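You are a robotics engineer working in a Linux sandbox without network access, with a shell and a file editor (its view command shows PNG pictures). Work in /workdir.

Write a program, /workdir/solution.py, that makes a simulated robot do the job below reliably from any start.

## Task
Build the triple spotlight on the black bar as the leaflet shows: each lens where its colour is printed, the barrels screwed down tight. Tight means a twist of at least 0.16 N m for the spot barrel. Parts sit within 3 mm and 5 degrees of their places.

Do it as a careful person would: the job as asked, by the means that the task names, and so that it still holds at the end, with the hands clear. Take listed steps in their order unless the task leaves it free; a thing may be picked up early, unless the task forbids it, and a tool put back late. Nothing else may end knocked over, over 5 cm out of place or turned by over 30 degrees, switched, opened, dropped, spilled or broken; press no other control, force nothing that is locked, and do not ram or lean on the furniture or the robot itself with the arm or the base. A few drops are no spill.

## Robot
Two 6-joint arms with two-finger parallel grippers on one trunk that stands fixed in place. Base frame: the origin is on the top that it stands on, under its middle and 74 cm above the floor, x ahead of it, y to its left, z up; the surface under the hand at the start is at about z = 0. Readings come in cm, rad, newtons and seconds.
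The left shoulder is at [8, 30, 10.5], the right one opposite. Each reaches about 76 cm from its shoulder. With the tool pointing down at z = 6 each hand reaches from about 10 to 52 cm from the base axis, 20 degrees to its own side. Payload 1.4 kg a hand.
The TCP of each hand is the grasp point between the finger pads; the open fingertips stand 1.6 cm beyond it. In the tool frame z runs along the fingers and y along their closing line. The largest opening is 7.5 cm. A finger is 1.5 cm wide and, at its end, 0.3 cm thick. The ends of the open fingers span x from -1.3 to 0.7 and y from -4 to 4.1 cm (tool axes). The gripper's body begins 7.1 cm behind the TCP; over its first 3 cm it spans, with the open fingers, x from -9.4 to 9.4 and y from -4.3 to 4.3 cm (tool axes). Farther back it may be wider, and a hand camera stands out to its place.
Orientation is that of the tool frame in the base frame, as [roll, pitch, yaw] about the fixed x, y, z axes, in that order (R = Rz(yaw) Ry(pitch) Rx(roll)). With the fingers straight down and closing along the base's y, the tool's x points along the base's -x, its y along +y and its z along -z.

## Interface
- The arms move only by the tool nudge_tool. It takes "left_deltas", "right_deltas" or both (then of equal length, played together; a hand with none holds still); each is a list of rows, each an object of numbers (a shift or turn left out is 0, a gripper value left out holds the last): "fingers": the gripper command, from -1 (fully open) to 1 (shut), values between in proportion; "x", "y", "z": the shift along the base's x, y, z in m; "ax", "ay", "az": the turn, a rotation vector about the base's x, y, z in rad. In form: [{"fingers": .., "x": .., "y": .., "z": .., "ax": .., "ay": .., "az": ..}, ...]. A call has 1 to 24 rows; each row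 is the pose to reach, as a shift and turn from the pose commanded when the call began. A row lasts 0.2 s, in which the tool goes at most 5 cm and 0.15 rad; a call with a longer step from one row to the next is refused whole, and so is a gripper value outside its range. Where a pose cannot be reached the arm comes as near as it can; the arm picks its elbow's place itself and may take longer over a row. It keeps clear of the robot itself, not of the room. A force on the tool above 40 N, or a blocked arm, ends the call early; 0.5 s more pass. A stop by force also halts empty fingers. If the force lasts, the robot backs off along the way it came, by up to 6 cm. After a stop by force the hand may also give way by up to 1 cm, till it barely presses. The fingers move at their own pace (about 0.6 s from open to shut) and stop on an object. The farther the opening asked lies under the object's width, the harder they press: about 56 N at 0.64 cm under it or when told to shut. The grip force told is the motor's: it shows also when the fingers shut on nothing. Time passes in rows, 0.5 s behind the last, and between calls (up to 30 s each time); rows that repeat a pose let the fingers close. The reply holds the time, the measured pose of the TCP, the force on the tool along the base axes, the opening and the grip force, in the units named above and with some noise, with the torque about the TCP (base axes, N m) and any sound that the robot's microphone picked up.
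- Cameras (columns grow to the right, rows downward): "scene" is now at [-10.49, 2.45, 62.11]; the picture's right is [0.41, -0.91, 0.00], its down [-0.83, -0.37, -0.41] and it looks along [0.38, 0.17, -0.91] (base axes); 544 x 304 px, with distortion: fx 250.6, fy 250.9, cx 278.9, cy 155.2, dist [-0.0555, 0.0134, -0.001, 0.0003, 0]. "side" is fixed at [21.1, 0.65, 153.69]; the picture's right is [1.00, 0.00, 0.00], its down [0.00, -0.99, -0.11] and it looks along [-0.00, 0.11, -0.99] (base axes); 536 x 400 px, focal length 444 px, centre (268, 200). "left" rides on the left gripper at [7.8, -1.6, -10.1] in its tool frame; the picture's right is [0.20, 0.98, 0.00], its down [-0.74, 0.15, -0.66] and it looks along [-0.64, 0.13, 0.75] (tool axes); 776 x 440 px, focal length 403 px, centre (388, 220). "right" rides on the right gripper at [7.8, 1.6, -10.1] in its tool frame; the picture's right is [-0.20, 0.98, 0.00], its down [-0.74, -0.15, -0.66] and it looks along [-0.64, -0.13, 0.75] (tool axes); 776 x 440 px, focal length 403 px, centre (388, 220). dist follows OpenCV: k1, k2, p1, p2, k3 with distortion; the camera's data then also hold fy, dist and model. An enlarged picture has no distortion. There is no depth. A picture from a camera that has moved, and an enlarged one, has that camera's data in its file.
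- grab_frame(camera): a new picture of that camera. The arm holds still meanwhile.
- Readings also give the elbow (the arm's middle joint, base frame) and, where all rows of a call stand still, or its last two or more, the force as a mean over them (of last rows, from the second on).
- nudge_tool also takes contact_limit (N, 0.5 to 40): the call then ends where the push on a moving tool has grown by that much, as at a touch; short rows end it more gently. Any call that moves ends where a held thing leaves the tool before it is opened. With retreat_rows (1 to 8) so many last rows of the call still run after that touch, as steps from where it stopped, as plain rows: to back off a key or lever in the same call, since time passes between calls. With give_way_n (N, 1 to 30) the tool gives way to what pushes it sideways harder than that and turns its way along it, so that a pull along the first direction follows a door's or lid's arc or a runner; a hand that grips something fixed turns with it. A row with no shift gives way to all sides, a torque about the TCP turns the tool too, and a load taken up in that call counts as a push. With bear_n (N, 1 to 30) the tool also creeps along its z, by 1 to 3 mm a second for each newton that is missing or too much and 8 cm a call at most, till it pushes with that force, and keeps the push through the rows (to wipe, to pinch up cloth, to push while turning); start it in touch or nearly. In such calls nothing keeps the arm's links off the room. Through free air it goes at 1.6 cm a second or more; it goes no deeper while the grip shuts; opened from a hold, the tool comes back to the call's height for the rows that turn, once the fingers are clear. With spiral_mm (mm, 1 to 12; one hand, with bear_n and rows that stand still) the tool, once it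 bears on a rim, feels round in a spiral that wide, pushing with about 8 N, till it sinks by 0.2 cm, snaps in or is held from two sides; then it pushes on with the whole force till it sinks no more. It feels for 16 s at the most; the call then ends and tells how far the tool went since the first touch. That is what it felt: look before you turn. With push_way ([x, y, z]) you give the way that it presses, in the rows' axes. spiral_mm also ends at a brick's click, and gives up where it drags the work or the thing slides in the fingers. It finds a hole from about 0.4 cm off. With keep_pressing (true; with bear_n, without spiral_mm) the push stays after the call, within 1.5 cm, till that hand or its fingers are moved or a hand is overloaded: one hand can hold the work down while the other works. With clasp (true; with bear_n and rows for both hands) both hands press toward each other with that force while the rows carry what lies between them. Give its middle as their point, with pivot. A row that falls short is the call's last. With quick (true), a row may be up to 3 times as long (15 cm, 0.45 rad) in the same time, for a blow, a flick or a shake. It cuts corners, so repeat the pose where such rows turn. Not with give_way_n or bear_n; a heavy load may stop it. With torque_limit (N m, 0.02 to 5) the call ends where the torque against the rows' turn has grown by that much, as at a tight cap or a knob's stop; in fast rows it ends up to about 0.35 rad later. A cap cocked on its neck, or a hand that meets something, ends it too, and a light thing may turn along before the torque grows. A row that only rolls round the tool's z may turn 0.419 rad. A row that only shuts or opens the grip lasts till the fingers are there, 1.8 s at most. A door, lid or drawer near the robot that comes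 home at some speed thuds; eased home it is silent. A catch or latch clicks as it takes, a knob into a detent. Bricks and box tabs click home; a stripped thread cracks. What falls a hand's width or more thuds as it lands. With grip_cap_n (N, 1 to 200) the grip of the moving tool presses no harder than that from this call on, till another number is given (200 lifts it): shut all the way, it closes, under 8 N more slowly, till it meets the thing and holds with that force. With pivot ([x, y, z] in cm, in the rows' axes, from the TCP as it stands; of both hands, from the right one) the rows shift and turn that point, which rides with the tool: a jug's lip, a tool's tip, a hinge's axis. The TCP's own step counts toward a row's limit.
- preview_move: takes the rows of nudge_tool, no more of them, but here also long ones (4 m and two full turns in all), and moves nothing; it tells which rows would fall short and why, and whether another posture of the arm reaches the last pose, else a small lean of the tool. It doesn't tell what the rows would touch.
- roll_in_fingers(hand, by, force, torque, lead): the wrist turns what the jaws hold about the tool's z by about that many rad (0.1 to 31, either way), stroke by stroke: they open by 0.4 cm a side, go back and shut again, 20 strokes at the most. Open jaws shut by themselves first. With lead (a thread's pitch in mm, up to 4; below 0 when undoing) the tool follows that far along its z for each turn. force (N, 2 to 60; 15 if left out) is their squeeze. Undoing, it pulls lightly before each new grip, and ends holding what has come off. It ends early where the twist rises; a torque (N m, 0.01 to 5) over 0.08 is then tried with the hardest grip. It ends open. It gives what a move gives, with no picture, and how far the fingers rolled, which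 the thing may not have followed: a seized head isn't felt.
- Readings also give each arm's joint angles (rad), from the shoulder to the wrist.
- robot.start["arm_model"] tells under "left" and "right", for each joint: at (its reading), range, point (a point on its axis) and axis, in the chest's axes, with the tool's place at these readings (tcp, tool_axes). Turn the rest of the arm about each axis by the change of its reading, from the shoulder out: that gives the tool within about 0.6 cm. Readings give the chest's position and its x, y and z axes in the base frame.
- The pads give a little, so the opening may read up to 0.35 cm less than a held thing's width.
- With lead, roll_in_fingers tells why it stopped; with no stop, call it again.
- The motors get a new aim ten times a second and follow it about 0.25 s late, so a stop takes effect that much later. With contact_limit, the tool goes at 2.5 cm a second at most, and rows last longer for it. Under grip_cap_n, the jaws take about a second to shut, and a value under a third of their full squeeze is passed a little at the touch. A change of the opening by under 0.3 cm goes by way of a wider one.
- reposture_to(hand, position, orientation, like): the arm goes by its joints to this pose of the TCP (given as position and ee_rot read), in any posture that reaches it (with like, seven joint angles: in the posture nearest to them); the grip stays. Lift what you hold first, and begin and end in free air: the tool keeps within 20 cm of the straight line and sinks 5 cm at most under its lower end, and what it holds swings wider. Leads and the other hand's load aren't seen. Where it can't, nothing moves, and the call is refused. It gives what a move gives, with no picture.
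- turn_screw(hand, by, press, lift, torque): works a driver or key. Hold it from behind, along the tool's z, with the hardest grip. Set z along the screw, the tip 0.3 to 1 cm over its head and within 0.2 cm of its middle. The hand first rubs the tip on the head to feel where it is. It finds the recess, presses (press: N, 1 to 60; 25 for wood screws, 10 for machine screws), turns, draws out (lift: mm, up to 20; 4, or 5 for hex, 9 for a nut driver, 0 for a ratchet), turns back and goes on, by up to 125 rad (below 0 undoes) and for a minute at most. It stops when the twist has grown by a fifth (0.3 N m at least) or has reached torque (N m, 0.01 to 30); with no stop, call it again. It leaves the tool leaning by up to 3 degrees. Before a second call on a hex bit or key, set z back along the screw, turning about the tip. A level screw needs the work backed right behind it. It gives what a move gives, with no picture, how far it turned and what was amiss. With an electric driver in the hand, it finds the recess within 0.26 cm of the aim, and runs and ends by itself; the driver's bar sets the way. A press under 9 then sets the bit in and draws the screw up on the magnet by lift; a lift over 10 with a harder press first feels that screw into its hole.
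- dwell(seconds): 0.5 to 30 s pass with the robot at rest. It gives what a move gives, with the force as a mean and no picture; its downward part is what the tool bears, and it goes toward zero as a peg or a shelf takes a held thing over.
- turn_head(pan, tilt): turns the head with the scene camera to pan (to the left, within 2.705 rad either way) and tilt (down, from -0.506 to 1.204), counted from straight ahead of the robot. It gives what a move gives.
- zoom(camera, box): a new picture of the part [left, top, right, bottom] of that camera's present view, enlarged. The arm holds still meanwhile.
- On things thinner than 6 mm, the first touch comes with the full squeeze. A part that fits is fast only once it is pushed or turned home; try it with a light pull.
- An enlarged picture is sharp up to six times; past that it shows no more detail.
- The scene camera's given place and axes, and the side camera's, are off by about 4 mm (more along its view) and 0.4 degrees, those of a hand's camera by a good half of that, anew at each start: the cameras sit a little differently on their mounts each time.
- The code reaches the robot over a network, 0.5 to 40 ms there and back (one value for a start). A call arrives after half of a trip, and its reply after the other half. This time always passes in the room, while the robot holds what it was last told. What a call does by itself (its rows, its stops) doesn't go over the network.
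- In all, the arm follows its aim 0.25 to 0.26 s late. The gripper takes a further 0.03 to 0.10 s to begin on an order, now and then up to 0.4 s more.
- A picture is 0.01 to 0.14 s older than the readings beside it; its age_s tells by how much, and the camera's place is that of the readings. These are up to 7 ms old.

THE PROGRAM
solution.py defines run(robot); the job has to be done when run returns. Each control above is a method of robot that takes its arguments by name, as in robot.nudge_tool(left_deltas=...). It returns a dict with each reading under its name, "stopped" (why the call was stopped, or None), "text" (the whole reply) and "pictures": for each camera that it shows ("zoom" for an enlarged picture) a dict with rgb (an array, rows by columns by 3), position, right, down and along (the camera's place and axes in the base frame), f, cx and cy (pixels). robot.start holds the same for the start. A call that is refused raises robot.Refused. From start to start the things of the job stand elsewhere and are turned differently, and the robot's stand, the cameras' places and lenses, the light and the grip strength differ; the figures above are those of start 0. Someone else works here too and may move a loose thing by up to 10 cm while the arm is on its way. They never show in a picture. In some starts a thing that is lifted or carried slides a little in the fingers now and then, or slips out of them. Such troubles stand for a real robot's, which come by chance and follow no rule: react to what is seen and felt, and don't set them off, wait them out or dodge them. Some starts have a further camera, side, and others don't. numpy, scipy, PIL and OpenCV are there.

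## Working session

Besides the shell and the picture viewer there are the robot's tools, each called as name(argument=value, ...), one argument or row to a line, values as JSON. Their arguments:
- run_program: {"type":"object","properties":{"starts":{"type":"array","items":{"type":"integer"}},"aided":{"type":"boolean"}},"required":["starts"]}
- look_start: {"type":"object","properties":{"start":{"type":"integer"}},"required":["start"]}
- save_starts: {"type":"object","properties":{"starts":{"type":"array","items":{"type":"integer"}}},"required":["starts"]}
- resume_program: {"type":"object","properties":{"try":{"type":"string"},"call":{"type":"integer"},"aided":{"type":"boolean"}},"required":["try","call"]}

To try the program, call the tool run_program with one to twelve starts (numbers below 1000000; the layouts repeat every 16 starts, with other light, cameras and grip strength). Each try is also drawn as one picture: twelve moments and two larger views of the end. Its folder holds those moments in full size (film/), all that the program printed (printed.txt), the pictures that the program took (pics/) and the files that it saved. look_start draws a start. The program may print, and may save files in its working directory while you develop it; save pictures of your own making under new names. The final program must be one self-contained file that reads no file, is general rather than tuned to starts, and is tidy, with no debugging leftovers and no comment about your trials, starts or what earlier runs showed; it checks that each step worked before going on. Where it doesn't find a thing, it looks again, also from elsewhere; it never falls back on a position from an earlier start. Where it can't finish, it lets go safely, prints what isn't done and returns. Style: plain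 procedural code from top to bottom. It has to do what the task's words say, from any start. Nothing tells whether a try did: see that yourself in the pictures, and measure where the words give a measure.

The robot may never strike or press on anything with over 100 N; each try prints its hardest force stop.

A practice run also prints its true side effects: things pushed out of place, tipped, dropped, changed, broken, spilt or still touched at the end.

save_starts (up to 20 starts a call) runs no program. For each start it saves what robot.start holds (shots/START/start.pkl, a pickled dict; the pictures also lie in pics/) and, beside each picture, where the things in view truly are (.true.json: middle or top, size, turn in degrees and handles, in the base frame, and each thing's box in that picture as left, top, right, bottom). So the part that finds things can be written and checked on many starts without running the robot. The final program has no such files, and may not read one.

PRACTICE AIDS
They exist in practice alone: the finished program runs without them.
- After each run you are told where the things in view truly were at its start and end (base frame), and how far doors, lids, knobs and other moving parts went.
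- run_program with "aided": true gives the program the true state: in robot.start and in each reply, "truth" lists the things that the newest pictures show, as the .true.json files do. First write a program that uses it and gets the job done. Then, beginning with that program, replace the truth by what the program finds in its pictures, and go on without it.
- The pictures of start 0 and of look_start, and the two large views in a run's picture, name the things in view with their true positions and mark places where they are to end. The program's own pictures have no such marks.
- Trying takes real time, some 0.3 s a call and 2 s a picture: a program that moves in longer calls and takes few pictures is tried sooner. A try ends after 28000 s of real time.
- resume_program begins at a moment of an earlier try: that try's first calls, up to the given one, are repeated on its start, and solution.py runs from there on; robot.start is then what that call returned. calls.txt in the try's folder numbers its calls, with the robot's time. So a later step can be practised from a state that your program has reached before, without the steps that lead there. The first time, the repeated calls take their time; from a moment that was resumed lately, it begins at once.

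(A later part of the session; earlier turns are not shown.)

run_program(
  starts=[312,313,314,315,300,301,302,303,304,305,306,307],
  aided=false,
)

```text
start 312: the program ran to its end; ended at 1767 s after 859 calls; force stops 0; side effects: none; picture: runs/034_start312/film.png
truly, at the start (base frame, cm): ceiling bar middle [31.6, -12.9, 1.7], turned 96.0 degrees; heat sink middle [20.4, 19.7, 1.8], turned 165.0 degrees; led module middle [46.5, -0.4, 0.6], turned 159.0 degrees; reflector cup middle [23.6, 32.6, 1.2], turned -100.0 degrees; amber lens middle [33.6, -35.1, 0.6], turned 118.0 degrees; heat sink middle [30.0, 24.6, 1.8], turned 111.0 degrees; led module middle [47.7, 40.8, 0.6], turned 96.0 degrees; reflector cup middle [16.0, 2.1, 1.2], turned 137.0 degrees; white lens middle [29.3, -48.1, 0.6], turned 26.0 degrees; heat sink middle [38.3, 26.5, 1.8], turned -77.0 degrees; led module middle [45.1, 20.9, 0.6], turned -89.0 degrees; reflector cup middle [30.5, 14.5, 1.2], turned -79.0 degrees; blue lens middle [16.4, -17.0, 0.6], turned 33.0 degrees; spot barrel middle [43.1, -29.0, 3.5], turned -170.0 degrees; spot barrel middle [44.8, -19.1, 3.5], turned 109.0 degrees; spot barrel middle [55.1, -38.7, 3.5], turned -53.0 degrees
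truly, at the end (base frame, cm): ceiling bar middle [31.5, -13.0, 1.7], turned 97.0 degrees; heat sink middle [31.5, -12.9, 4.2], turned 97.0 degrees; led module middle [31.4, -13.0, 5.8], turned -83.0 degrees; reflector cup middle [32.6, -22.9, 7.1], turned 75.0 degrees; amber lens middle [32.5, -22.9, 8.4], turned 171.0 degrees; heat sink middle [32.6, -22.9, 4.2], turned -83.0 degrees; led module middle [32.5, -22.9, 5.8], turned -83.0 degrees; reflector cup middle [31.4, -13.0, 7.1], turned 87.0 degrees; white lens middle [31.4, -13.1, 8.4], turned -153.0 degrees; heat sink middle [30.4, -3.1, 4.2], turned 97.0 degrees; led module middle [30.4, -3.0, 5.8], turned 97.0 degrees; reflector cup middle [30.4, -3.0, 7.1], turned -60.0 degrees; blue lens middle [30.4, -3.1, 8.4], turned 155.0 degrees; spot barrel middle [31.5, -13.0, 5.9], turned -58.0 degrees; spot barrel middle [32.6, -22.9, 5.9], turned 109.0 degrees; spot barrel middle [30.3, -3.0, 5.9], turned -38.0 degrees
The spotlight is built and its barrels are tight.

start 313: the program ran to its end; ended at 1551 s after 801 calls; force stops 0; side effects: none; picture: runs/034_start313/film.png
truly, at the start (base frame, cm): ceiling bar middle [33.2, 6.1, 1.7], turned 90.0 degrees; heat sink middle [13.3, 10.8, 1.8], turned -142.0 degrees; led module middle [42.4, 35.0, 0.6], turned -67.0 degrees; reflector cup middle [19.3, 19.5, 1.2], turned 18.0 degrees; amber lens middle [43.7, -11.9, 0.6], turned -137.0 degrees; heat sink middle [19.4, 52.1, 1.8], turned 160.0 degrees; led module middle [34.3, 46.4, 0.6], turned 169.0 degrees; reflector cup middle [19.3, 33.3, 1.2], turned -142.0 degrees; white lens middle [39.3, -46.7, 0.6], turned -99.0 degrees; heat sink middle [22.4, 7.5, 1.8], turned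 4.0 degrees; led module middle [51.2, 41.2, 0.6], turned -107.0 degrees; reflector cup middle [63.0, 32.1, 1.2], turned 144.0 degrees; blue lens middle [20.9, -16.8, 0.6], turned 111.0 degrees; spot barrel middle [10.6, -4.4, 3.5], turned 28.0 degrees; spot barrel middle [44.6, -36.3, 3.5], turned -141.0 degrees; spot barrel middle [20.6, -41.0, 3.5], turned -60.0 degrees
truly, at the end (base frame, cm): ceiling bar middle [33.1, 6.1, 1.7], turned 90.0 degrees; heat sink middle [33.1, 16.1, 4.2], turned -89.0 degrees; led module middle [33.1, 6.1, 5.8], turned 90.0 degrees; reflector cup middle [33.1, 16.1, 7.1], turned 99.0 degrees; amber lens middle [33.1, -3.8, 8.4], turned -122.0 degrees; heat sink middle [33.1, 6.1, 4.2], turned 90.0 degrees; led module middle [33.1, 16.2, 5.8], turned 90.0 degrees; reflector cup middle [33.2, -3.8, 7.1], turned -8.0 degrees; white lens middle [33.1, 6.1, 8.4], turned -26.0 degrees; heat sink middle [33.2, -3.8, 4.2], turned -90.0 degrees; led module middle [33.2, -3.8, 5.8], turned -89.0 degrees; reflector cup middle [33.1, 6.1, 7.1], turned 84.0 degrees; blue lens middle [33.1, 16.2, 8.4], turned -78.0 degrees; spot barrel middle [33.1, 16.1, 5.9], turned 94.0 degrees; spot barrel middle [33.2, -3.9, 5.9], turned -99.0 degrees; spot barrel middle [33.1, 6.1, 5.9], turned -84.0 degrees
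Looking again, as the left hand is held up short of its place.
Looking again, as a cup was lost from sight.
The spotlight is built and its barrels are tight.

start 314: the program ran to its end; ended at 1540 s after 773 calls; force stops 0; side effects: none; picture: runs/034_start314/film.png
truly, at the start (base frame, cm): ceiling bar middle [31.8, -4.7, 1.7], turned -92.0 degrees; heat sink middle [44.5, 38.1, 1.8], turned 170.0 degrees; led module middle [19.1, -5.1, 0.6], turned -11.0 degrees; reflector cup middle [37.1, 17.7, 1.2], turned -121.0 degrees; amber lens middle [31.6, -60.3, 0.6], turned 20.0 degrees; heat sink middle [53.7, 14.2, 1.8], turned 73.0 degrees; led module middle [9.4, 16.5, 0.6], turned -68.0 degrees; reflector cup middle [45.0, -3.3, 1.2], turned -80.0 degrees; white lens middle [16.1, -16.3, 0.6], turned 14.0 degrees; heat sink middle [50.6, 30.8, 1.8], turned -46.0 degrees; led module middle [12.2, 39.2, 0.6], turned 126.0 degrees; reflector cup middle [21.8, 27.8, 1.2], turned -132.0 degrees; blue lens middle [33.7, -38.2, 0.6], turned -63.0 degrees; spot barrel middle [43.8, -28.0, 3.5], turned -62.0 degrees; spot barrel middle [40.8, -58.4, 3.5], turned 1.0 degrees; spot barrel middle [42.3, -18.6, 3.5], turned -152.0 degrees
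truly, at the end (base frame, cm): ceiling bar middle [31.8, -4.8, 1.7], turned -92.0 degrees; heat sink middle [31.9, -4.8, 4.2], turned -92.0 degrees; led module middle [31.3, -14.8, 5.8], turned -93.0 degrees; reflector cup middle [32.1, 5.1, 7.1], turned -113.0 degrees; amber lens middle [32.1, 5.1, 8.4], turned 125.0 degrees; heat sink middle [31.3, -14.8, 4.2], turned 88.0 degrees; led module middle [32.1, 5.2, 5.8], turned 89.0 degrees; reflector cup middle [31.3, -14.8, 7.1], turned -155.0 degrees; white lens middle [31.8, -4.7, 8.4], turned 63.0 degrees; heat sink middle [32.2, 5.2, 4.2], turned 88.0 degrees; led module middle [31.8, -4.7, 5.8], turned 87.0 degrees; reflector cup middle [31.8, -4.8, 7.1], turned 70.0 degrees; blue lens middle [31.3, -14.7, 8.4], turned -41.0 degrees; spot barrel middle [32.2, 5.2, 5.9], turned -39.0 degrees; spot barrel middle [31.8, -4.8, 5.9], turned 53.0 degrees; spot barrel middle [31.4, -14.7, 5.9], turned 106.0 degrees
The spotlight is built and its barrels are tight.

start 315: the program ran to its end; ended at 1727 s after 842 calls; force stops 0; side effects: none; picture: runs/034_start315/film.png
truly, at the start (base frame, cm): ceiling bar middle [22.4, -11.0, 1.7], turned -83.0 degrees; heat sink middle [35.5, -0.7, 1.8], turned 163.0 degrees; led module middle [11.0, 12.1, 0.6], turned 126.0 degrees; reflector cup middle [10.3, 4.2, 1.2], turned 125.0 degrees; amber lens middle [0.9, -19.5, 0.6], turned 1.0 degrees; heat sink middle [-4.1, 22.2, 1.8], turned -32.0 degrees; led module middle [24.9, 43.4, 0.6], turned -116.0 degrees; reflector cup middle [31.5, 11.9, 1.2], turned -84.0 degrees; white lens middle [25.5, -52.9, 0.6], turned 24.0 degrees; heat sink middle [26.9, 34.4, 1.8], turned -130.0 degrees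; led module middle [28.5, 24.2, 0.6], turned 96.0 degrees; reflector cup middle [22.7, 17.2, 1.2], turned 36.0 degrees; blue lens middle [36.3, -15.7, 0.6], turned 91.0 degrees; spot barrel middle [35.1, -28.3, 3.5], turned 31.0 degrees; spot barrel middle [41.6, -48.4, 3.5], turned 31.0 degrees; spot barrel middle [8.7, -44.8, 3.5], turned -135.0 degrees
truly, at the end (base frame, cm): ceiling bar middle [22.5, -11.4, 1.7], turned -83.0 degrees; heat sink middle [23.7, -21.3, 4.2], turned 97.0 degrees; led module middle [23.7, -21.2, 5.8], turned 98.0 degrees; reflector cup middle [23.6, -21.2, 7.1], turned 70.0 degrees; amber lens middle [21.1, -1.6, 8.4], turned -156.0 degrees; heat sink middle [22.5, -11.4, 4.2], turned -83.0 degrees; led module middle [22.5, -11.3, 5.8], turned 98.0 degrees; reflector cup middle [22.5, -11.2, 7.1], turned 179.0 degrees; white lens middle [22.4, -11.3, 8.4], turned 84.0 degrees; heat sink middle [21.3, -1.5, 4.2], turned -83.0 degrees; led module middle [21.2, -1.5, 5.8], turned 97.0 degrees; reflector cup middle [21.2, -1.6, 7.1], turned -90.0 degrees; blue lens middle [23.5, -21.2, 8.4], turned 8.0 degrees; spot barrel middle [21.4, -1.5, 5.9], turned 70.0 degrees; spot barrel middle [22.5, -11.4, 5.9], turned 97.0 degrees; spot barrel middle [23.6, -21.3, 5.9], turned -84.0 degrees
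Looking again, as a led slipped out of the left hand.
The spotlight is built and its barrels are tight.

start 300: the program ran to its end; ended at 320 s after 282 calls; force stops 0; side effects: none; picture: runs/034_start300/film.png
truly, at the start (base frame, cm): ceiling bar middle [30.2, 3.6, 1.7], turned -83.0 degrees; heat sink middle [40.5, 43.6, 1.8], turned -80.0 degrees; led module middle [9.2, 15.4, 0.6], turned -141.0 degrees; reflector cup middle [37.9, 32.5, 1.2], turned 90.0 degrees; amber lens middle [37.0, -31.2, 0.6], turned -106.0 degrees; heat sink middle [55.7, 38.7, 1.8], turned -114.0 degrees; led module middle [15.2, 55.6, 0.6], turned 97.0 degrees; reflector cup middle [41.6, 10.5, 1.2], turned 171.0 degrees; white lens middle [44.4, -15.2, 0.6], turned 159.0 degrees; heat sink middle [30.5, 26.8, 1.8], turned -53.0 degrees; led module middle [26.4, 40.4, 0.6], turned -100.0 degrees; reflector cup middle [40.7, 23.9, 1.2], turned -164.0 degrees; blue lens middle [41.6, -5.2, 0.6], turned -25.0 degrees; spot barrel middle [52.9, -26.4, 3.5], turned -3.0 degrees; spot barrel middle [27.2, -21.7, 3.5], turned -154.0 degrees; spot barrel middle [12.8, -4.0, 3.5], turned 9.0 degrees
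truly, at the end (base frame, cm): ceiling bar middle [30.2, 3.6, 1.7], turned -83.0 degrees; heat sink middle [29.1, 13.6, 4.2], turned -83.0 degrees; led module middle [9.2, 15.4, 0.6], turned -141.0 degrees; reflector cup middle [37.9, 32.5, 1.2], turned 90.0 degrees; amber lens middle [37.0, -31.2, 0.6], turned -106.0 degrees; heat sink middle [64.9, 38.7, 1.8], turned -124.0 degrees; led module middle [15.2, 55.6, 0.6], turned 97.0 degrees; reflector cup middle [41.6, 10.5, 1.2], turned 171.0 degrees; white lens middle [44.4, -15.2, 0.6], turned 159.0 degrees; heat sink middle [31.4, -6.4, 4.2], turned 97.0 degrees; led module middle [26.4, 40.4, 0.6], turned -100.0 degrees; reflector cup middle [40.7, 23.9, 1.2], turned -164.0 degrees; blue lens middle [41.6, -5.2, 0.6], turned -25.0 degrees; spot barrel middle [52.9, -26.4, 3.5], turned -3.0 degrees; spot barrel middle [27.2, -21.7, 3.5], turned -154.0 degrees; spot barrel middle [12.8, -4.0, 3.5], turned 9.0 degrees
Looking again, as a sink was lost from sight.
Looking again, as no sink can be taken to the bar.
Looking again, as no sink can be taken to the bar.
Looking again, as no sink can be taken to the bar.
Looking again, as no sink can be taken to the bar.
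Looking again, as no sink can be taken to the bar.
Looking again, as no sink can be taken to the bar.
Not done: sink at seat 2, led at seat 1, led at seat 2, led at seat 3, cup at seat 1, cup at seat 2, cup at seat 3, lens at seat 1, lens at seat 2, lens at seat 3, barrel at seat 1, barrel at seat 2, barrel at seat 3, tightening at seat 1, tightening at seat 2, tightening at seat 3

start 301: the program ran to its end; ended at 1722 s after 837 calls; force stops 0; side effects: none; picture: runs/034_start301/film.png
truly, at the start (base frame, cm): ceiling bar middle [33.6, -18.8, 1.7], turned -90.0 degrees; heat sink middle [32.4, 15.2, 1.8], turned 96.0 degrees; led module middle [43.1, -7.5, 0.6], turned -139.0 degrees; reflector cup middle [17.6, 23.8, 1.2], turned 13.0 degrees; amber lens middle [14.7, -34.3, 0.6], turned -80.0 degrees; heat sink middle [38.9, 5.3, 1.8], turned 22.0 degrees; led module middle [22.1, -12.4, 0.6], turned -109.0 degrees; reflector cup middle [23.1, -3.5, 1.2], turned -87.0 degrees; white lens middle [24.2, -55.3, 0.6], turned -115.0 degrees; heat sink middle [12.5, 8.7, 1.8], turned 82.0 degrees; led module middle [51.7, 13.3, 0.6], turned -2.0 degrees; reflector cup middle [32.8, 23.3, 1.2], turned 28.0 degrees; blue lens middle [37.7, -56.9, 0.6], turned -100.0 degrees; spot barrel middle [35.4, -42.6, 3.5], turned 51.0 degrees; spot barrel middle [15.2, -49.5, 3.5], turned -87.0 degrees; spot barrel middle [43.6, -25.6, 3.5], turned -91.0 degrees
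truly, at the end (base frame, cm): ceiling bar middle [33.6, -18.8, 1.7], turned -90.0 degrees; heat sink middle [33.5, -8.9, 4.2], turned -90.0 degrees; led module middle [33.5, -18.9, 5.8], turned 90.0 degrees; reflector cup middle [33.4, -9.0, 7.1], turned 172.0 degrees; amber lens middle [33.4, -9.0, 8.4], turned -160.0 degrees; heat sink middle [33.6, -28.9, 4.2], turned 90.0 degrees; led module middle [33.5, -28.8, 5.8], turned -90.0 degrees; reflector cup middle [33.5, -18.9, 7.1], turned -141.0 degrees; white lens middle [33.4, -19.0, 8.4], turned -56.0 degrees; heat sink middle [33.5, -18.9, 4.2], turned 90.0 degrees; led module middle [33.5, -9.0, 5.8], turned 90.0 degrees; reflector cup middle [33.5, -28.8, 7.1], turned -109.0 degrees; blue lens middle [33.5, -28.8, 8.4], turned -55.0 degrees; spot barrel middle [33.6, -18.8, 5.9], turned 82.0 degrees; spot barrel middle [33.6, -8.8, 5.9], turned -13.0 degrees; spot barrel middle [33.6, -28.8, 5.9], turned 156.0 degrees
The spotlight is built and its barrels are tight.

start 302: the program ran to its end; ended at 1720 s after 855 calls; force stops 0; side effects: none; picture: runs/034_start302/film.png
truly, at the start (base frame, cm): ceiling bar middle [29.6, -17.1, 1.7], turned 91.0 degrees; heat sink middle [43.8, -1.7, 1.8], turned -177.0 degrees; led module middle [10.5, 3.7, 0.6], turned 29.0 degrees; reflector cup middle [32.0, 14.1, 1.2], turned -135.0 degrees; amber lens middle [26.9, -41.4, 0.6], turned 139.0 degrees; heat sink middle [44.4, 37.8, 1.8], turned -109.0 degrees; led module middle [24.7, 9.0, 0.6], turned -97.0 degrees; reflector cup middle [46.3, 26.9, 1.2], turned 150.0 degrees; white lens middle [48.0, -44.7, 0.6], turned 157.0 degrees; heat sink middle [36.6, 28.6, 1.8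], turned -134.0 degrees; led module middle [16.9, 16.6, 0.6], turned 58.0 degrees; reflector cup middle [21.2, 30.4, 1.2], turned -21.0 degrees; blue lens middle [21.6, -54.1, 0.6], turned -10.0 degrees; spot barrel middle [44.7, -54.4, 3.5], turned -21.0 degrees; spot barrel middle [53.7, -34.9, 3.5], turned 1.0 degrees; spot barrel middle [6.9, -14.2, 3.5], turned -48.0 degrees
truly, at the end (base frame, cm): ceiling bar middle [29.5, -17.2, 1.7], turned 90.0 degrees; heat sink middle [29.5, -17.1, 4.2], turned 90.0 degrees; led module middle [29.4, -17.1, 5.8], turned -90.0 degrees; reflector cup middle [29.4, -17.1, 7.1], turned -99.0 degrees; amber lens middle [29.6, -27.0, 8.4], turned 170.0 degrees; heat sink middle [29.5, -7.2, 4.2], turned 90.0 degrees; led module middle [29.6, -27.1, 5.8], turned -90.0 degrees; reflector cup middle [29.6, -27.1, 7.1], turned 47.0 degrees; white lens middle [29.3, -17.1, 8.4], turned 113.0 degrees; heat sink middle [29.5, -27.1, 4.2], turned 90.0 degrees; led module middle [29.4, -7.2, 5.8], turned -90.0 degrees; reflector cup middle [29.4, -7.3, 7.1], turned 167.0 degrees; blue lens middle [29.3, -7.3, 8.4], turned 34.0 degrees; spot barrel middle [29.5, -17.2, 5.9], turned 18.0 degrees; spot barrel middle [29.5, -7.2, 5.9], turned -80.0 degrees; spot barrel middle [29.5, -27.2, 5.9], turned -93.0 degrees
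Looking again, as a sink was lost from sight.
Looking again, as the right hand is held up short of its place.
The spotlight is built and its barrels are tight.

start 303: the program ran to its end; ended at 1988 s after 1049 calls; force stops 0; side effects: none; picture: runs/034_start303/film.png
truly, at the start (base frame, cm): ceiling bar middle [32.0, -8.4, 1.7], turned -89.0 degrees; heat sink middle [29.4, 27.4, 1.8], turned -66.0 degrees; led module middle [38.6, 20.4, 0.6], turned 11.0 degrees; reflector cup middle [38.0, 32.7, 1.2], turned -120.0 degrees; amber lens middle [15.8, -47.6, 0.6], turned 144.0 degrees; heat sink middle [12.9, -0.5, 1.8], turned -128.0 degrees; led module middle [47.0, -4.7, 0.6], turned -74.0 degrees; reflector cup middle [28.8, 41.7, 1.2], turned -16.0 degrees; white lens middle [19.5, -24.2, 0.6], turned -80.0 degrees; heat sink middle [47.3, 29.8, 1.8], turned -165.0 degrees; led module middle [27.9, 13.4, 0.6], turned 141.0 degrees; reflector cup middle [47.2, 41.2, 1.2], turned 157.0 degrees; blue lens middle [43.7, -22.9, 0.6], turned 123.0 degrees; spot barrel middle [32.3, -30.7, 3.5], turned 54.0 degrees; spot barrel middle [12.4, -15.3, 3.5], turned 1.0 degrees; spot barrel middle [42.2, -13.2, 3.5], turned 85.0 degrees
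truly, at the end (base frame, cm): ceiling bar middle [32.0, -8.5, 1.7], turned -89.0 degrees; heat sink middle [32.0, -8.5, 4.2], turned -89.0 degrees; led module middle [31.9, -8.5, 5.8], turned -89.0 degrees; reflector cup middle [31.9, -8.5, 7.1], turned 69.0 degrees; amber lens middle [31.7, 1.5, 8.4], turned -157.0 degrees; heat sink middle [32.2, -18.4, 4.2], turned 91.0 degrees; led module middle [32.1, -18.4, 5.8], turned 91.0 degrees; reflector cup middle [32.1, -18.4, 7.1], turned 104.0 degrees; white lens middle [31.8, -8.5, 8.4], turned 100.0 degrees; heat sink middle [31.8, 1.6, 4.2], turned -89.0 degrees; led module middle [31.8, 1.6, 5.8], turned 91.0 degrees; reflector cup middle [31.7, 1.6, 7.1], turned 68.0 degrees; blue lens middle [32.1, -18.4, 8.4], turned -124.0 degrees; spot barrel middle [32.0, -8.5, 5.9], turned 84.0 degrees; spot barrel middle [32.2, -18.5, 5.9], turned -97.0 degrees; spot barrel middle [31.9, 1.5, 5.9], turned 123.0 degrees
Looking again, as a led was lost from sight.
Looking again, as the left hand is held up short of its place.
Looking again, as the left hand is held up short of its place.
Looking again, as the left hand is held up short of its place.
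Looking again, as the fingers do not get to a barrel.
The spotlight is built and its barrels are tight.

start 304: the program ran to its end; ended at 1555 s after 769 calls; force stops 0; side effects: none; picture: runs/034_start304/film.png
truly, at the start (base frame, cm): ceiling bar middle [19.3, 4.7, 1.7], turned -72.0 degrees; heat sink middle [21.3, 26.6, 1.8], turned 123.0 degrees; led module middle [38.0, 10.1, 0.6], turned 9.0 degrees; reflector cup middle [16.0, 60.3, 1.2], turned 44.0 degrees; amber lens middle [33.3, 2.7, 0.6], turned 124.0 degrees; heat sink middle [15.4, 44.1, 1.8], turned 149.0 degrees; led module middle [38.4, 33.1, 0.6], turned 156.0 degrees; reflector cup middle [32.0, 58.9, 1.2], turned 44.0 degrees; white lens middle [33.1, -32.8, 0.6], turned 10.0 degrees; heat sink middle [32.2, 48.1, 1.8], turned -61.0 degrees; led module middle [46.6, 54.0, 0.6], turned 130.0 degrees; reflector cup middle [40.0, 23.6, 1.2], turned 110.0 degrees; blue lens middle [39.0, -18.4, 0.6], turned -171.0 degrees; spot barrel middle [4.8, -12.8, 3.5], turned -66.0 degrees; spot barrel middle [16.8, -20.5, 3.5], turned -125.0 degrees; spot barrel middle [43.1, -2.9, 3.5], turned -85.0 degrees
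truly, at the end (base frame, cm): ceiling bar middle [19.3, 4.7, 1.7], turned -72.0 degrees; led module middle [22.3, -4.8, 5.8], turned -72.0 degrees; reflector cup middle [19.3, 4.8, 7.1], turned 23.0 degrees; amber lens middle [16.3, 14.4, 8.4], turned 140.0 degrees; heat sink middle [19.3, 4.7, 4.2], turned 108.0 degrees; led module middle [16.2, 14.3, 5.8], turned 108.0 degrees; reflector cup middle [16.3, 14.3, 7.1], turned -5.0 degrees; white lens middle [19.2, 4.8, 8.4], turned 49.0 degrees; heat sink middle [22.3, -4.8, 4.2], turned -72.0 degrees; led module middle [19.3, 4.8, 5.8], turned -72.0 degrees; reflector cup middle [22.3, -4.7, 7.1], turned -167.0 degrees; blue lens middle [22.3, -4.8, 8.4], turned -170.0 degrees; spot barrel middle [16.3, 14.2, 5.9], turned -109.0 degrees; spot barrel middle [22.3, -4.9, 5.9], turned -26.0 degrees; spot barrel middle [19.3, 4.7, 5.9], turned -108.0 degrees; lamp housing middle [-18.0, -64.0, 31.5], turned -95.0 degrees
Looking again, as a sink was lost from sight.
The spotlight is built and its barrels are tight.

start 305: the program ran to its end; ended at 1528 s after 753 calls; force stops 0; side effects: none; picture: runs/034_start305/film.png
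truly, at the start (base frame, cm): ceiling bar middle [26.9, -1.8, 1.7], turned -92.0 degrees; heat sink middle [39.0, 4.7, 1.8], turned -116.0 degrees; led module middle [45.0, 37.8, 0.6], turned -84.0 degrees; reflector cup middle [37.6, -11.0, 1.2], turned 57.0 degrees; amber lens middle [35.5, -49.4, 0.6], turned 76.0 degrees; heat sink middle [50.0, 16.0, 1.8], turned 132.0 degrees; led module middle [17.6, 18.9, 0.6], turned 16.0 degrees; reflector cup middle [35.8, 42.3, 1.2], turned -127.0 degrees; white lens middle [15.2, -38.7, 0.6], turned 10.0 degrees; heat sink middle [23.4, 33.8, 1.8], turned -26.0 degrees; led module middle [16.8, -3.7, 0.6], turned 50.0 degrees; reflector cup middle [34.1, 25.6, 1.2], turned 116.0 degrees; blue lens middle [35.2, -24.4, 0.6], turned 4.0 degrees; spot barrel middle [48.6, -55.5, 3.5], turned -153.0 degrees; spot barrel middle [5.7, -51.2, 3.5], turned -179.0 degrees; spot barrel middle [37.1, -38.3, 3.5], turned 122.0 degrees
truly, at the end (base frame, cm): ceiling bar middle [26.8, -1.8, 1.7], turned -92.0 degrees; heat sink middle [26.5, -11.8, 4.2], turned 88.0 degrees; led module middle [27.1, 8.1, 5.8], turned -92.0 degrees; reflector cup middle [26.4, -11.8, 7.1], turned 35.0 degrees; amber lens middle [27.2, 8.2, 8.4], turned -28.0 degrees; heat sink middle [26.9, -1.8, 4.2], turned -92.0 degrees; led module middle [26.9, -1.8, 5.8], turned 87.0 degrees; reflector cup middle [27.2, 8.2, 7.1], turned -166.0 degrees; white lens middle [26.9, -1.8, 8.4], turned 96.0 degrees; heat sink middle [27.2, 8.2, 4.2], turned -92.0 degrees; led module middle [26.4, -11.7, 5.8], turned -92.0 degrees; reflector cup middle [26.9, -1.8, 7.1], turned 83.0 degrees; blue lens middle [26.4, -11.8, 8.4], turned -3.0 degrees; spot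 barrel middle [27.2, 8.2, 5.9], turned -71.0 degrees; spot barrel middle [26.8, -1.8, 5.9], turned -51.0 degrees; spot barrel middle [26.5, -11.8, 5.9], turned 159.0 degrees
The spotlight is built and its barrels are tight.

start 306: the program ran to its end; ended at 1620 s after 635 calls; force stops 0; side effects: none; picture: runs/034_start306/film.png
truly, at the start (base frame, cm): ceiling bar middle [38.9, 0.9, 1.7], turned 67.0 degrees; heat sink middle [25.1, 34.8, 1.8], turned 173.0 degrees; led module middle [46.4, 41.6, 0.6], turned 156.0 degrees; reflector cup middle [34.5, 47.2, 1.2], turned 93.0 degrees; amber lens middle [29.7, -25.5, 0.6], turned 163.0 degrees; heat sink middle [17.9, 34.4, 1.8], turned 153.0 degrees; led module middle [35.0, 39.6, 0.6], turned -14.0 degrees; reflector cup middle [34.7, 25.2, 1.2], turned -96.0 degrees; white lens middle [21.5, -24.6, 0.6], turned 24.0 degrees; heat sink middle [26.1, 43.4, 1.8], turned -49.0 degrees; led module middle [17.1, 16.7, 0.6], turned -167.0 degrees; reflector cup middle [43.5, 22.8, 1.2], turned 164.0 degrees; blue lens middle [45.2, -23.4, 0.6], turned 59.0 degrees; spot barrel middle [41.3, -31.1, 3.5], turned 173.0 degrees; spot barrel middle [14.9, -12.3, 3.5], turned 96.0 degrees; spot barrel middle [47.1, -47.6, 3.5], turned -21.0 degrees
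truly, at the end (base frame, cm): ceiling bar middle [38.9, 0.9, 1.7], turned 67.0 degrees; heat sink middle [42.8, 10.1, 4.2], turned 67.0 degrees; led module middle [46.4, 41.6, 0.6], turned 156.0 degrees; reflector cup middle [34.5, 47.2, 1.2], turned 93.0 degrees; amber lens middle [29.7, -25.5, 0.6], turned 163.0 degrees; heat sink middle [22.2, -4.6, 1.9], turned 79.0 degrees; led module middle [35.0, 39.6, 0.6], turned -14.0 degrees; reflector cup middle [34.7, 25.2, 1.2], turned -96.0 degrees; white lens middle [21.5, -24.6, 0.6], turned 24.0 degrees; heat sink middle [38.9, 0.9, 4.2], turned 67.0 degrees; led module middle [17.1, 16.7, 0.6], turned -167.0 degrees; reflector cup middle [43.5, 22.8, 1.2], turned 164.0 degrees; blue lens middle [45.2, -23.4, 0.6], turned 59.0 degrees; spot barrel middle [41.3, -31.1, 3.5], turned 173.0 degrees; spot barrel middle [14.9, -12.3, 3.5], turned 96.0 degrees; spot barrel middle [47.1, -47.6, 3.5], turned -21.0 degrees
Looking again, as a sink slipped out of the left hand.
Looking again, as no sink is to be seen.
Looking again, as no sink is to be seen.
Looking again, as no sink is to be seen.
Looking again, as no sink is to be seen.
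Looking again, as no sink is to be seen.
Looking again, as no sink is to be seen.
Not done: sink at seat 1, led at seat 1, led at seat 2, led at seat 3, cup at seat 1, cup at seat 2, cup at seat 3, lens at seat 1, lens at seat 2, lens at seat 3, barrel at seat 1, barrel at seat 2, barrel at seat 3, tightening at seat 1, tightening at seat 2, tightening at seat 3

start 307: the program ran to its end; ended at 1610 s after 809 calls; force stops 0; side effects: none; picture: runs/034_start307/film.png
truly, at the start (base frame, cm): ceiling bar middle [31.8, -17.9, 1.7], turned -89.0 degrees; heat sink middle [6.5, -13.0, 1.8], turned -29.0 degrees; led module middle [24.5, 8.3, 0.6], turned 17.0 degrees; reflector cup middle [41.0, 29.8, 1.2], turned 169.0 degrees; amber lens middle [48.1, -49.0, 0.6], turned 98.0 degrees; heat sink middle [40.8, 7.0, 1.8], turned 167.0 degrees; led module middle [42.7, -11.9, 0.6], turned 92.0 degrees; reflector cup middle [51.6, 13.9, 1.2], turned -32.0 degrees; white lens middle [26.2, -40.3, 0.6], turned 80.0 degrees; heat sink middle [15.3, -4.2, 1.8], turned -92.0 degrees; led module middle [36.1, 13.8, 0.6], turned -61.0 degrees; reflector cup middle [29.5, 25.7, 1.2], turned -28.0 degrees; blue lens middle [41.1, -32.6, 0.6], turned 67.0 degrees; spot barrel middle [14.7, -16.7, 3.5], turned 77.0 degrees; spot barrel middle [13.1, -51.0, 3.5], turned -15.0 degrees; spot barrel middle [42.0, -22.2, 3.5], turned 15.0 degrees
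truly, at the end (base frame, cm): ceiling bar middle [31.8, -18.0, 1.7], turned -90.0 degrees; heat sink middle [31.8, -28.0, 4.2], turned -90.0 degrees; led module middle [31.8, -28.0, 5.8], turned -90.0 degrees; reflector cup middle [31.8, -28.0, 7.1], turned 37.0 degrees; amber lens middle [31.5, -8.2, 8.4], turned 179.0 degrees; heat sink middle [31.7, -8.1, 4.2], turned 90.0 degrees; led module middle [31.7, -18.1, 5.8], turned 91.0 degrees; reflector cup middle [31.6, -8.1, 7.1], turned -41.0 degrees; white lens middle [31.6, -18.2, 8.4], turned 118.0 degrees; heat sink middle [31.8, -18.1, 4.2], turned -89.0 degrees; led module middle [31.6, -8.0, 5.8], turned 90.0 degrees; reflector cup middle [31.7, -18.1, 7.1], turned -128.0 degrees; blue lens middle [31.7, -28.0, 8.4], turned -173.0 degrees; spot barrel middle [31.7, -8.0, 5.9], turned -180.0 degrees; spot barrel middle [31.9, -28.0, 5.9], turned 61.0 degrees; spot barrel middle [31.8, -18.0, 5.9], turned 5.0 degrees
Looking again, as a led was lost from sight.
The spotlight is built and its barrels are tight.
```

```bash
cd /workdir; md5sum solution.py; ls runs/034_start300 runs/034_start306; ls runs/034_start306/film; ls runs/034_start306/pics | wc -l; ls runs/034_start306/pics | head -150 | tr '\n' ' '
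```

```text
05956b2f4e70108f84e00f04efa663dd  solution.py
runs/034_start300:
calls.txt
film
film.png
pics
printed.txt
solution.py

runs/034_start306:
calls.txt
film
film.png
pics
printed.txt
solution.py
00_0s.png
01_53s.png
02_114s.png
03_165s.png
04_265s.png
05_419s.png
06_639s.png
07_824s.png
08_976s.png
09_1146s.png
10_1364s.png
11_1620s.png
510
000_left.json 000_left.png 000_right.json 000_right.png 000_scene.json 000_scene.png 000_side.json 000_side.png 002_zoom.json 002_zoom.png 003_zoom.json 003_zoom.png 005_zoom.json 005_zoom.png 006_zoom.json 006_zoom.png 009_zoom.json 009_zoom.png 011_zoom.json 011_zoom.png 022_zoom.json 022_zoom.png 023_zoom.json 023_zoom.png 024_zoom.json 024_zoom.png 026_zoom.json 026_zoom.png 027_zoom.json 027_zoom.png 028_zoom.json 028_zoom.png 030_zoom.json 030_zoom.png 031_zoom.json 031_zoom.png 032_zoom.json 032_zoom.png 034_zoom.json 034_zoom.png 035_zoom.json 035_zoom.png 036_zoom.json 036_zoom.png 039_zoom.json 039_zoom.png 040_zoom.json 040_zoom.png 041_zoom.json 041_zoom.png 043_scene.json 043_scene.png 044_zoom.json 044_zoom.png 048_zoom.json 048_zoom.png 049_zoom.json 049_zoom.png 052_zoom.json 052_zoom.png 054_zoom.json 054_zoom.png 062_zoom.json 062_zoom.png 065_zoom.json 065_zoom.png 067_zoom.json 067_zoom.png 070_zoom.json 070_zoom.png 072_zoom.json 072_zoom.png 075_zoom.json 075_zoom.png 077_zoom.json 077_zoom.png 079_zoom.json 079_zoom.png 083_zoom.json 083_zoom.png 090_zoom.json 090_zoom.png 091_zoom.json 091_zoom.png 094_zoom.json 094_zoom.png 096_zoom.json 096_zoom.png 106_zoom.json 106_zoom.png 108_zoom.json 108_zoom.png 110_zoom.json 110_zoom.png 113_zoom.json 113_zoom.png 115_zoom.json 115_zoom.png 117_zoom.json 117_zoom.png 119_zoom.json 119_zoom.png 122_zoom.json 122_zoom.png 125_zoom.json 125_zoom.png 131_zoom.json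 131_zoom.png 132_zoom.json 132_zoom.png 135_zoom.json 135_zoom.png 137_zoom.json 137_zoom.png 155_zoom.json 155_zoom.png 156_zoom.json 156_zoom.png 157_zoom.json 157_zoom.png 159_zoom.json 159_zoom.png 160_zoom.json 160_zoom.png 161_zoom.json 161_zoom.png 163_zoom.json 163_zoom.png 164_zoom.json 164_zoom.png 165_zoom.json 165_zoom.png 167_zoom.json 167_zoom.png 168_zoom.json 168_zoom.png 169_zoom.json 169_zoom.png 171_zoom.json 171_zoom.png 172_zoom.json 172_zoom.png 173_zoom.json 173_zoom.png 175_scene.json 175_scene.png 176_zoom.json 176_zoom.png 178_zoom.json 178_zoom.png 
```

View /workdir/runs/034_start306/film.png

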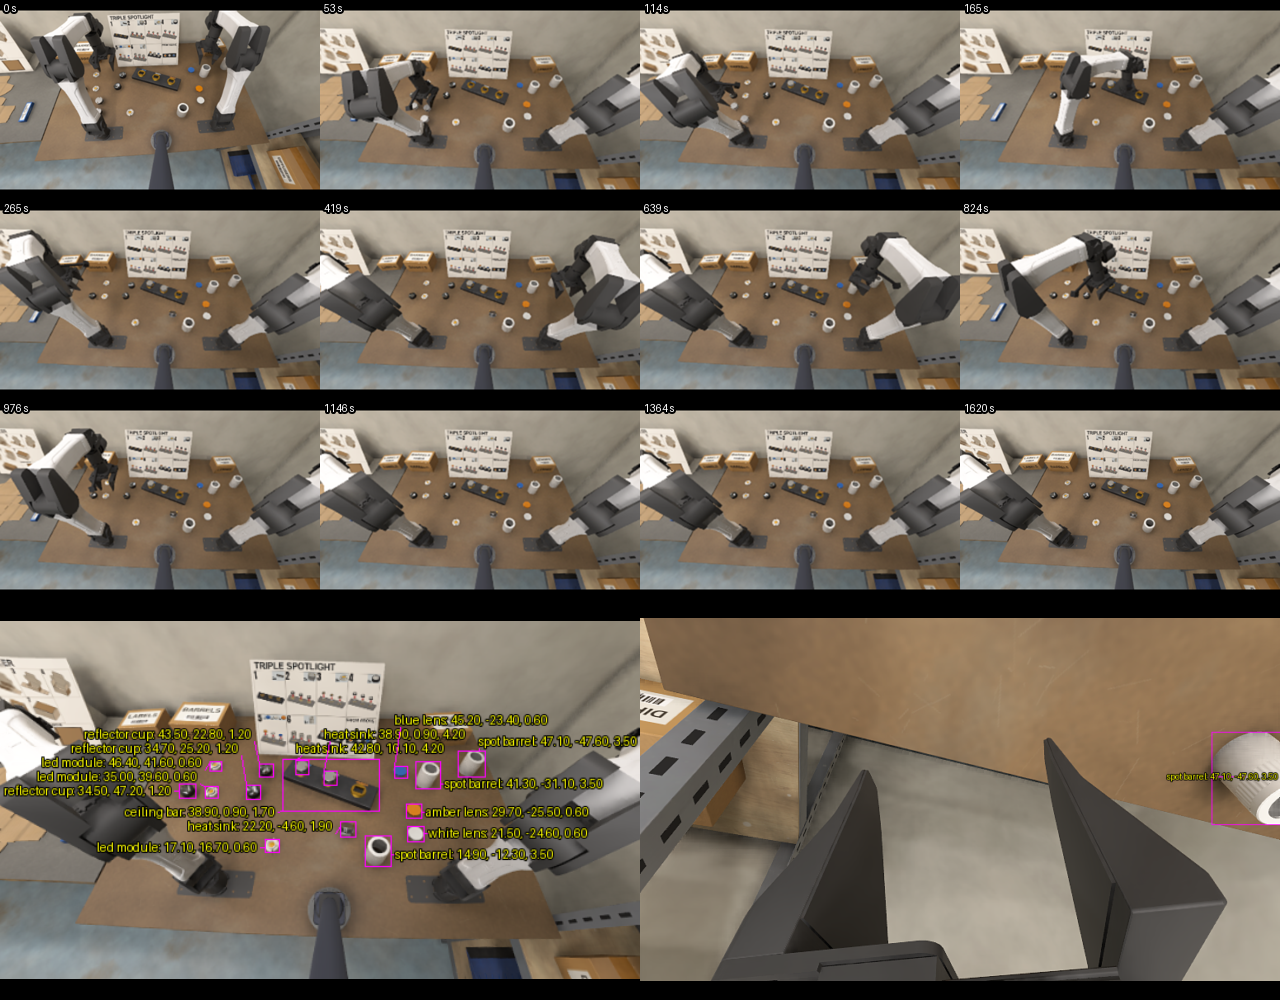

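View /workdir/runs/034_start300/film.png

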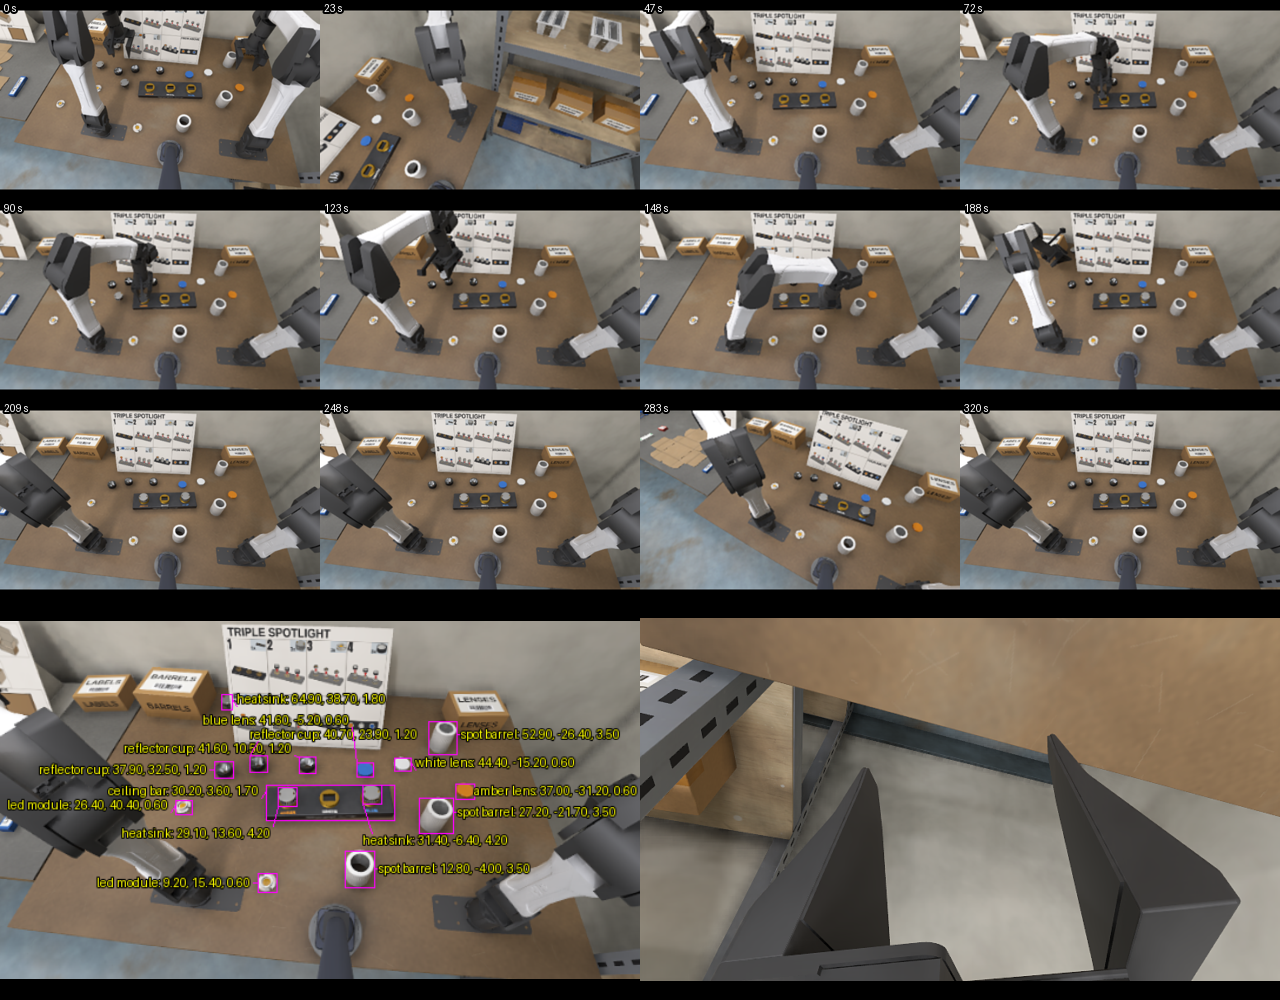

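```bash
cd /workdir; sed -n 1,60p dev/calls.py; python3 dev/calls.py 034_start306 128 152 | cut -c1-220; ls runs/034_start300/pics | grep png | tr '\n' ' '
```

```text
import sys; sys.path.insert(0,'/workdir/dev')
from vis import *
np.set_printoptions(precision=2,suppress=True,linewidth=220)
log=readlog('/workdir/runs/'+sys.argv[1]+'/log.pkl')
for i in range(int(sys.argv[2]),int(sys.argv[3])+1):
    n,k,r=log[i]
    for h in ('left','right'):
        if h+'_deltas' in k:
            e=k[h+'_deltas'][-1]; j=np.array(r[h+'_joint angles'])[[0,1,3,4,5,6]]
            print(i,h[0],len(k[h+'_deltas']),'ask',np.array([e['x'],e['y'],e['z']])*100,'pos',np.array(r[h+'_position']),'j',j.round(3).tolist(),'F',r[h+'_force'],'w',r[h+'_grip_width'],'OOR' if 'out of reach' in r['text'] else '',r['stopped'] or '')
000_left.png 000_right.png 000_scene.png 000_side.png 002_zoom.png 003_zoom.png 005_zoom.png 006_zoom.png 009_zoom.png 011_zoom.png 022_zoom.png 023_zoom.png 024_zoom.png 026_zoom.png 027_zoom.png 028_zoom.png 030_zoom.png 031_zoom.png 032_zoom.png 034_zoom.png 035_zoom.png 036_zoom.png 039_zoom.png 040_zoom.png 041_zoom.png 043_scene.png 044_zoom.png 047_zoom.png 048_zoom.png 050_zoom.png 053_zoom.png 061_zoom.png 064_zoom.png 066_zoom.png 069_zoom.png 071_zoom.png 074_zoom.png 076_zoom.png 078_zoom.png 082_zoom.png 086_zoom.png 087_zoom.png 090_zoom.png 092_zoom.png 102_zoom.png 104_zoom.png 107_zoom.png 109_zoom.png 111_zoom.png 114_zoom.png 116_zoom.png 118_zoom.png 121_zoom.png 130_zoom.png 131_zoom.png 133_zoom.png 134_zoom.png 143_zoom.png 144_zoom.png 145_zoom.png 147_zoom.png 148_zoom.png 149_zoom.png 151_zoom.png 152_zoom.png 153_zoom.png 155_zoom.png 156_zoom.png 157_zoom.png 159_zoom.png 160_zoom.png 161_zoom.png 164_scene.png 165_zoom.png 171_zoom.png 172_zoom.png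 174_zoom.png 176_zoom.png 177_zoom.png 178_zoom.png 180_zoom.png 181_zoom.png 182_zoom.png 184_zoom.png 185_zoom.png 186_zoom.png 188_zoom.png 189_zoom.png 190_zoom.png 192_scene.png 193_zoom.png 199_zoom.png 200_zoom.png 201_zoom.png 204_zoom.png 205_zoom.png 206_zoom.png 208_zoom.png 209_zoom.png 210_zoom.png 212_zoom.png 213_zoom.png 214_zoom.png 216_zoom.png 217_zoom.png 218_zoom.png 220_scene.png 221_zoom.png 227_zoom.png 228_zoom.png 229_zoom.png 231_zoom.png 232_zoom.png 233_zoom.png 236_zoom.png 237_zoom.png 238_zoom.png 240_zoom.png 241_zoom.png 242_zoom.png 244_zoom.png 245_zoom.png 246_zoom.png 248_scene.png 249_zoom.png 255_zoom.png 256_zoom.png 257_zoom.png 259_zoom.png 260_zoom.png 261_zoom.png 263_zoom.png 264_zoom.png 265_zoom.png 268_zoom.png 269_zoom.png 270_zoom.png 272_zoom.png 273_zoom.png 274_zoom.png 276_scene.png 277_zoom.png 283_zoom.png 284_zoom.png 285_zoom.png 287_zoom.png 288_zoom.png 289_zoom.png 291_zoom.png 292_zoom.png 293_zoom.png 295_zoom.png 296_zoom.png 297_zoom.png 300_zoom.png 301_zoom.png 302_zoom.png 304_scene.png 305_zoom.png Traceback (most recent call last):
  File "/workdir/dev/calls.py", line 4, in <module>
    log=readlog('/workdir/runs/'+sys.argv[1]+'/log.pkl')
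  File "/workdir/dev/vis.py", line 30, in readlog
    with open(f,'rb') as fh:
         ~~~~^^^^^^^^
FileNotFoundError: [Errno 2] No such file or directory: '/workdir/runs/034_start306/log.pkl'
```

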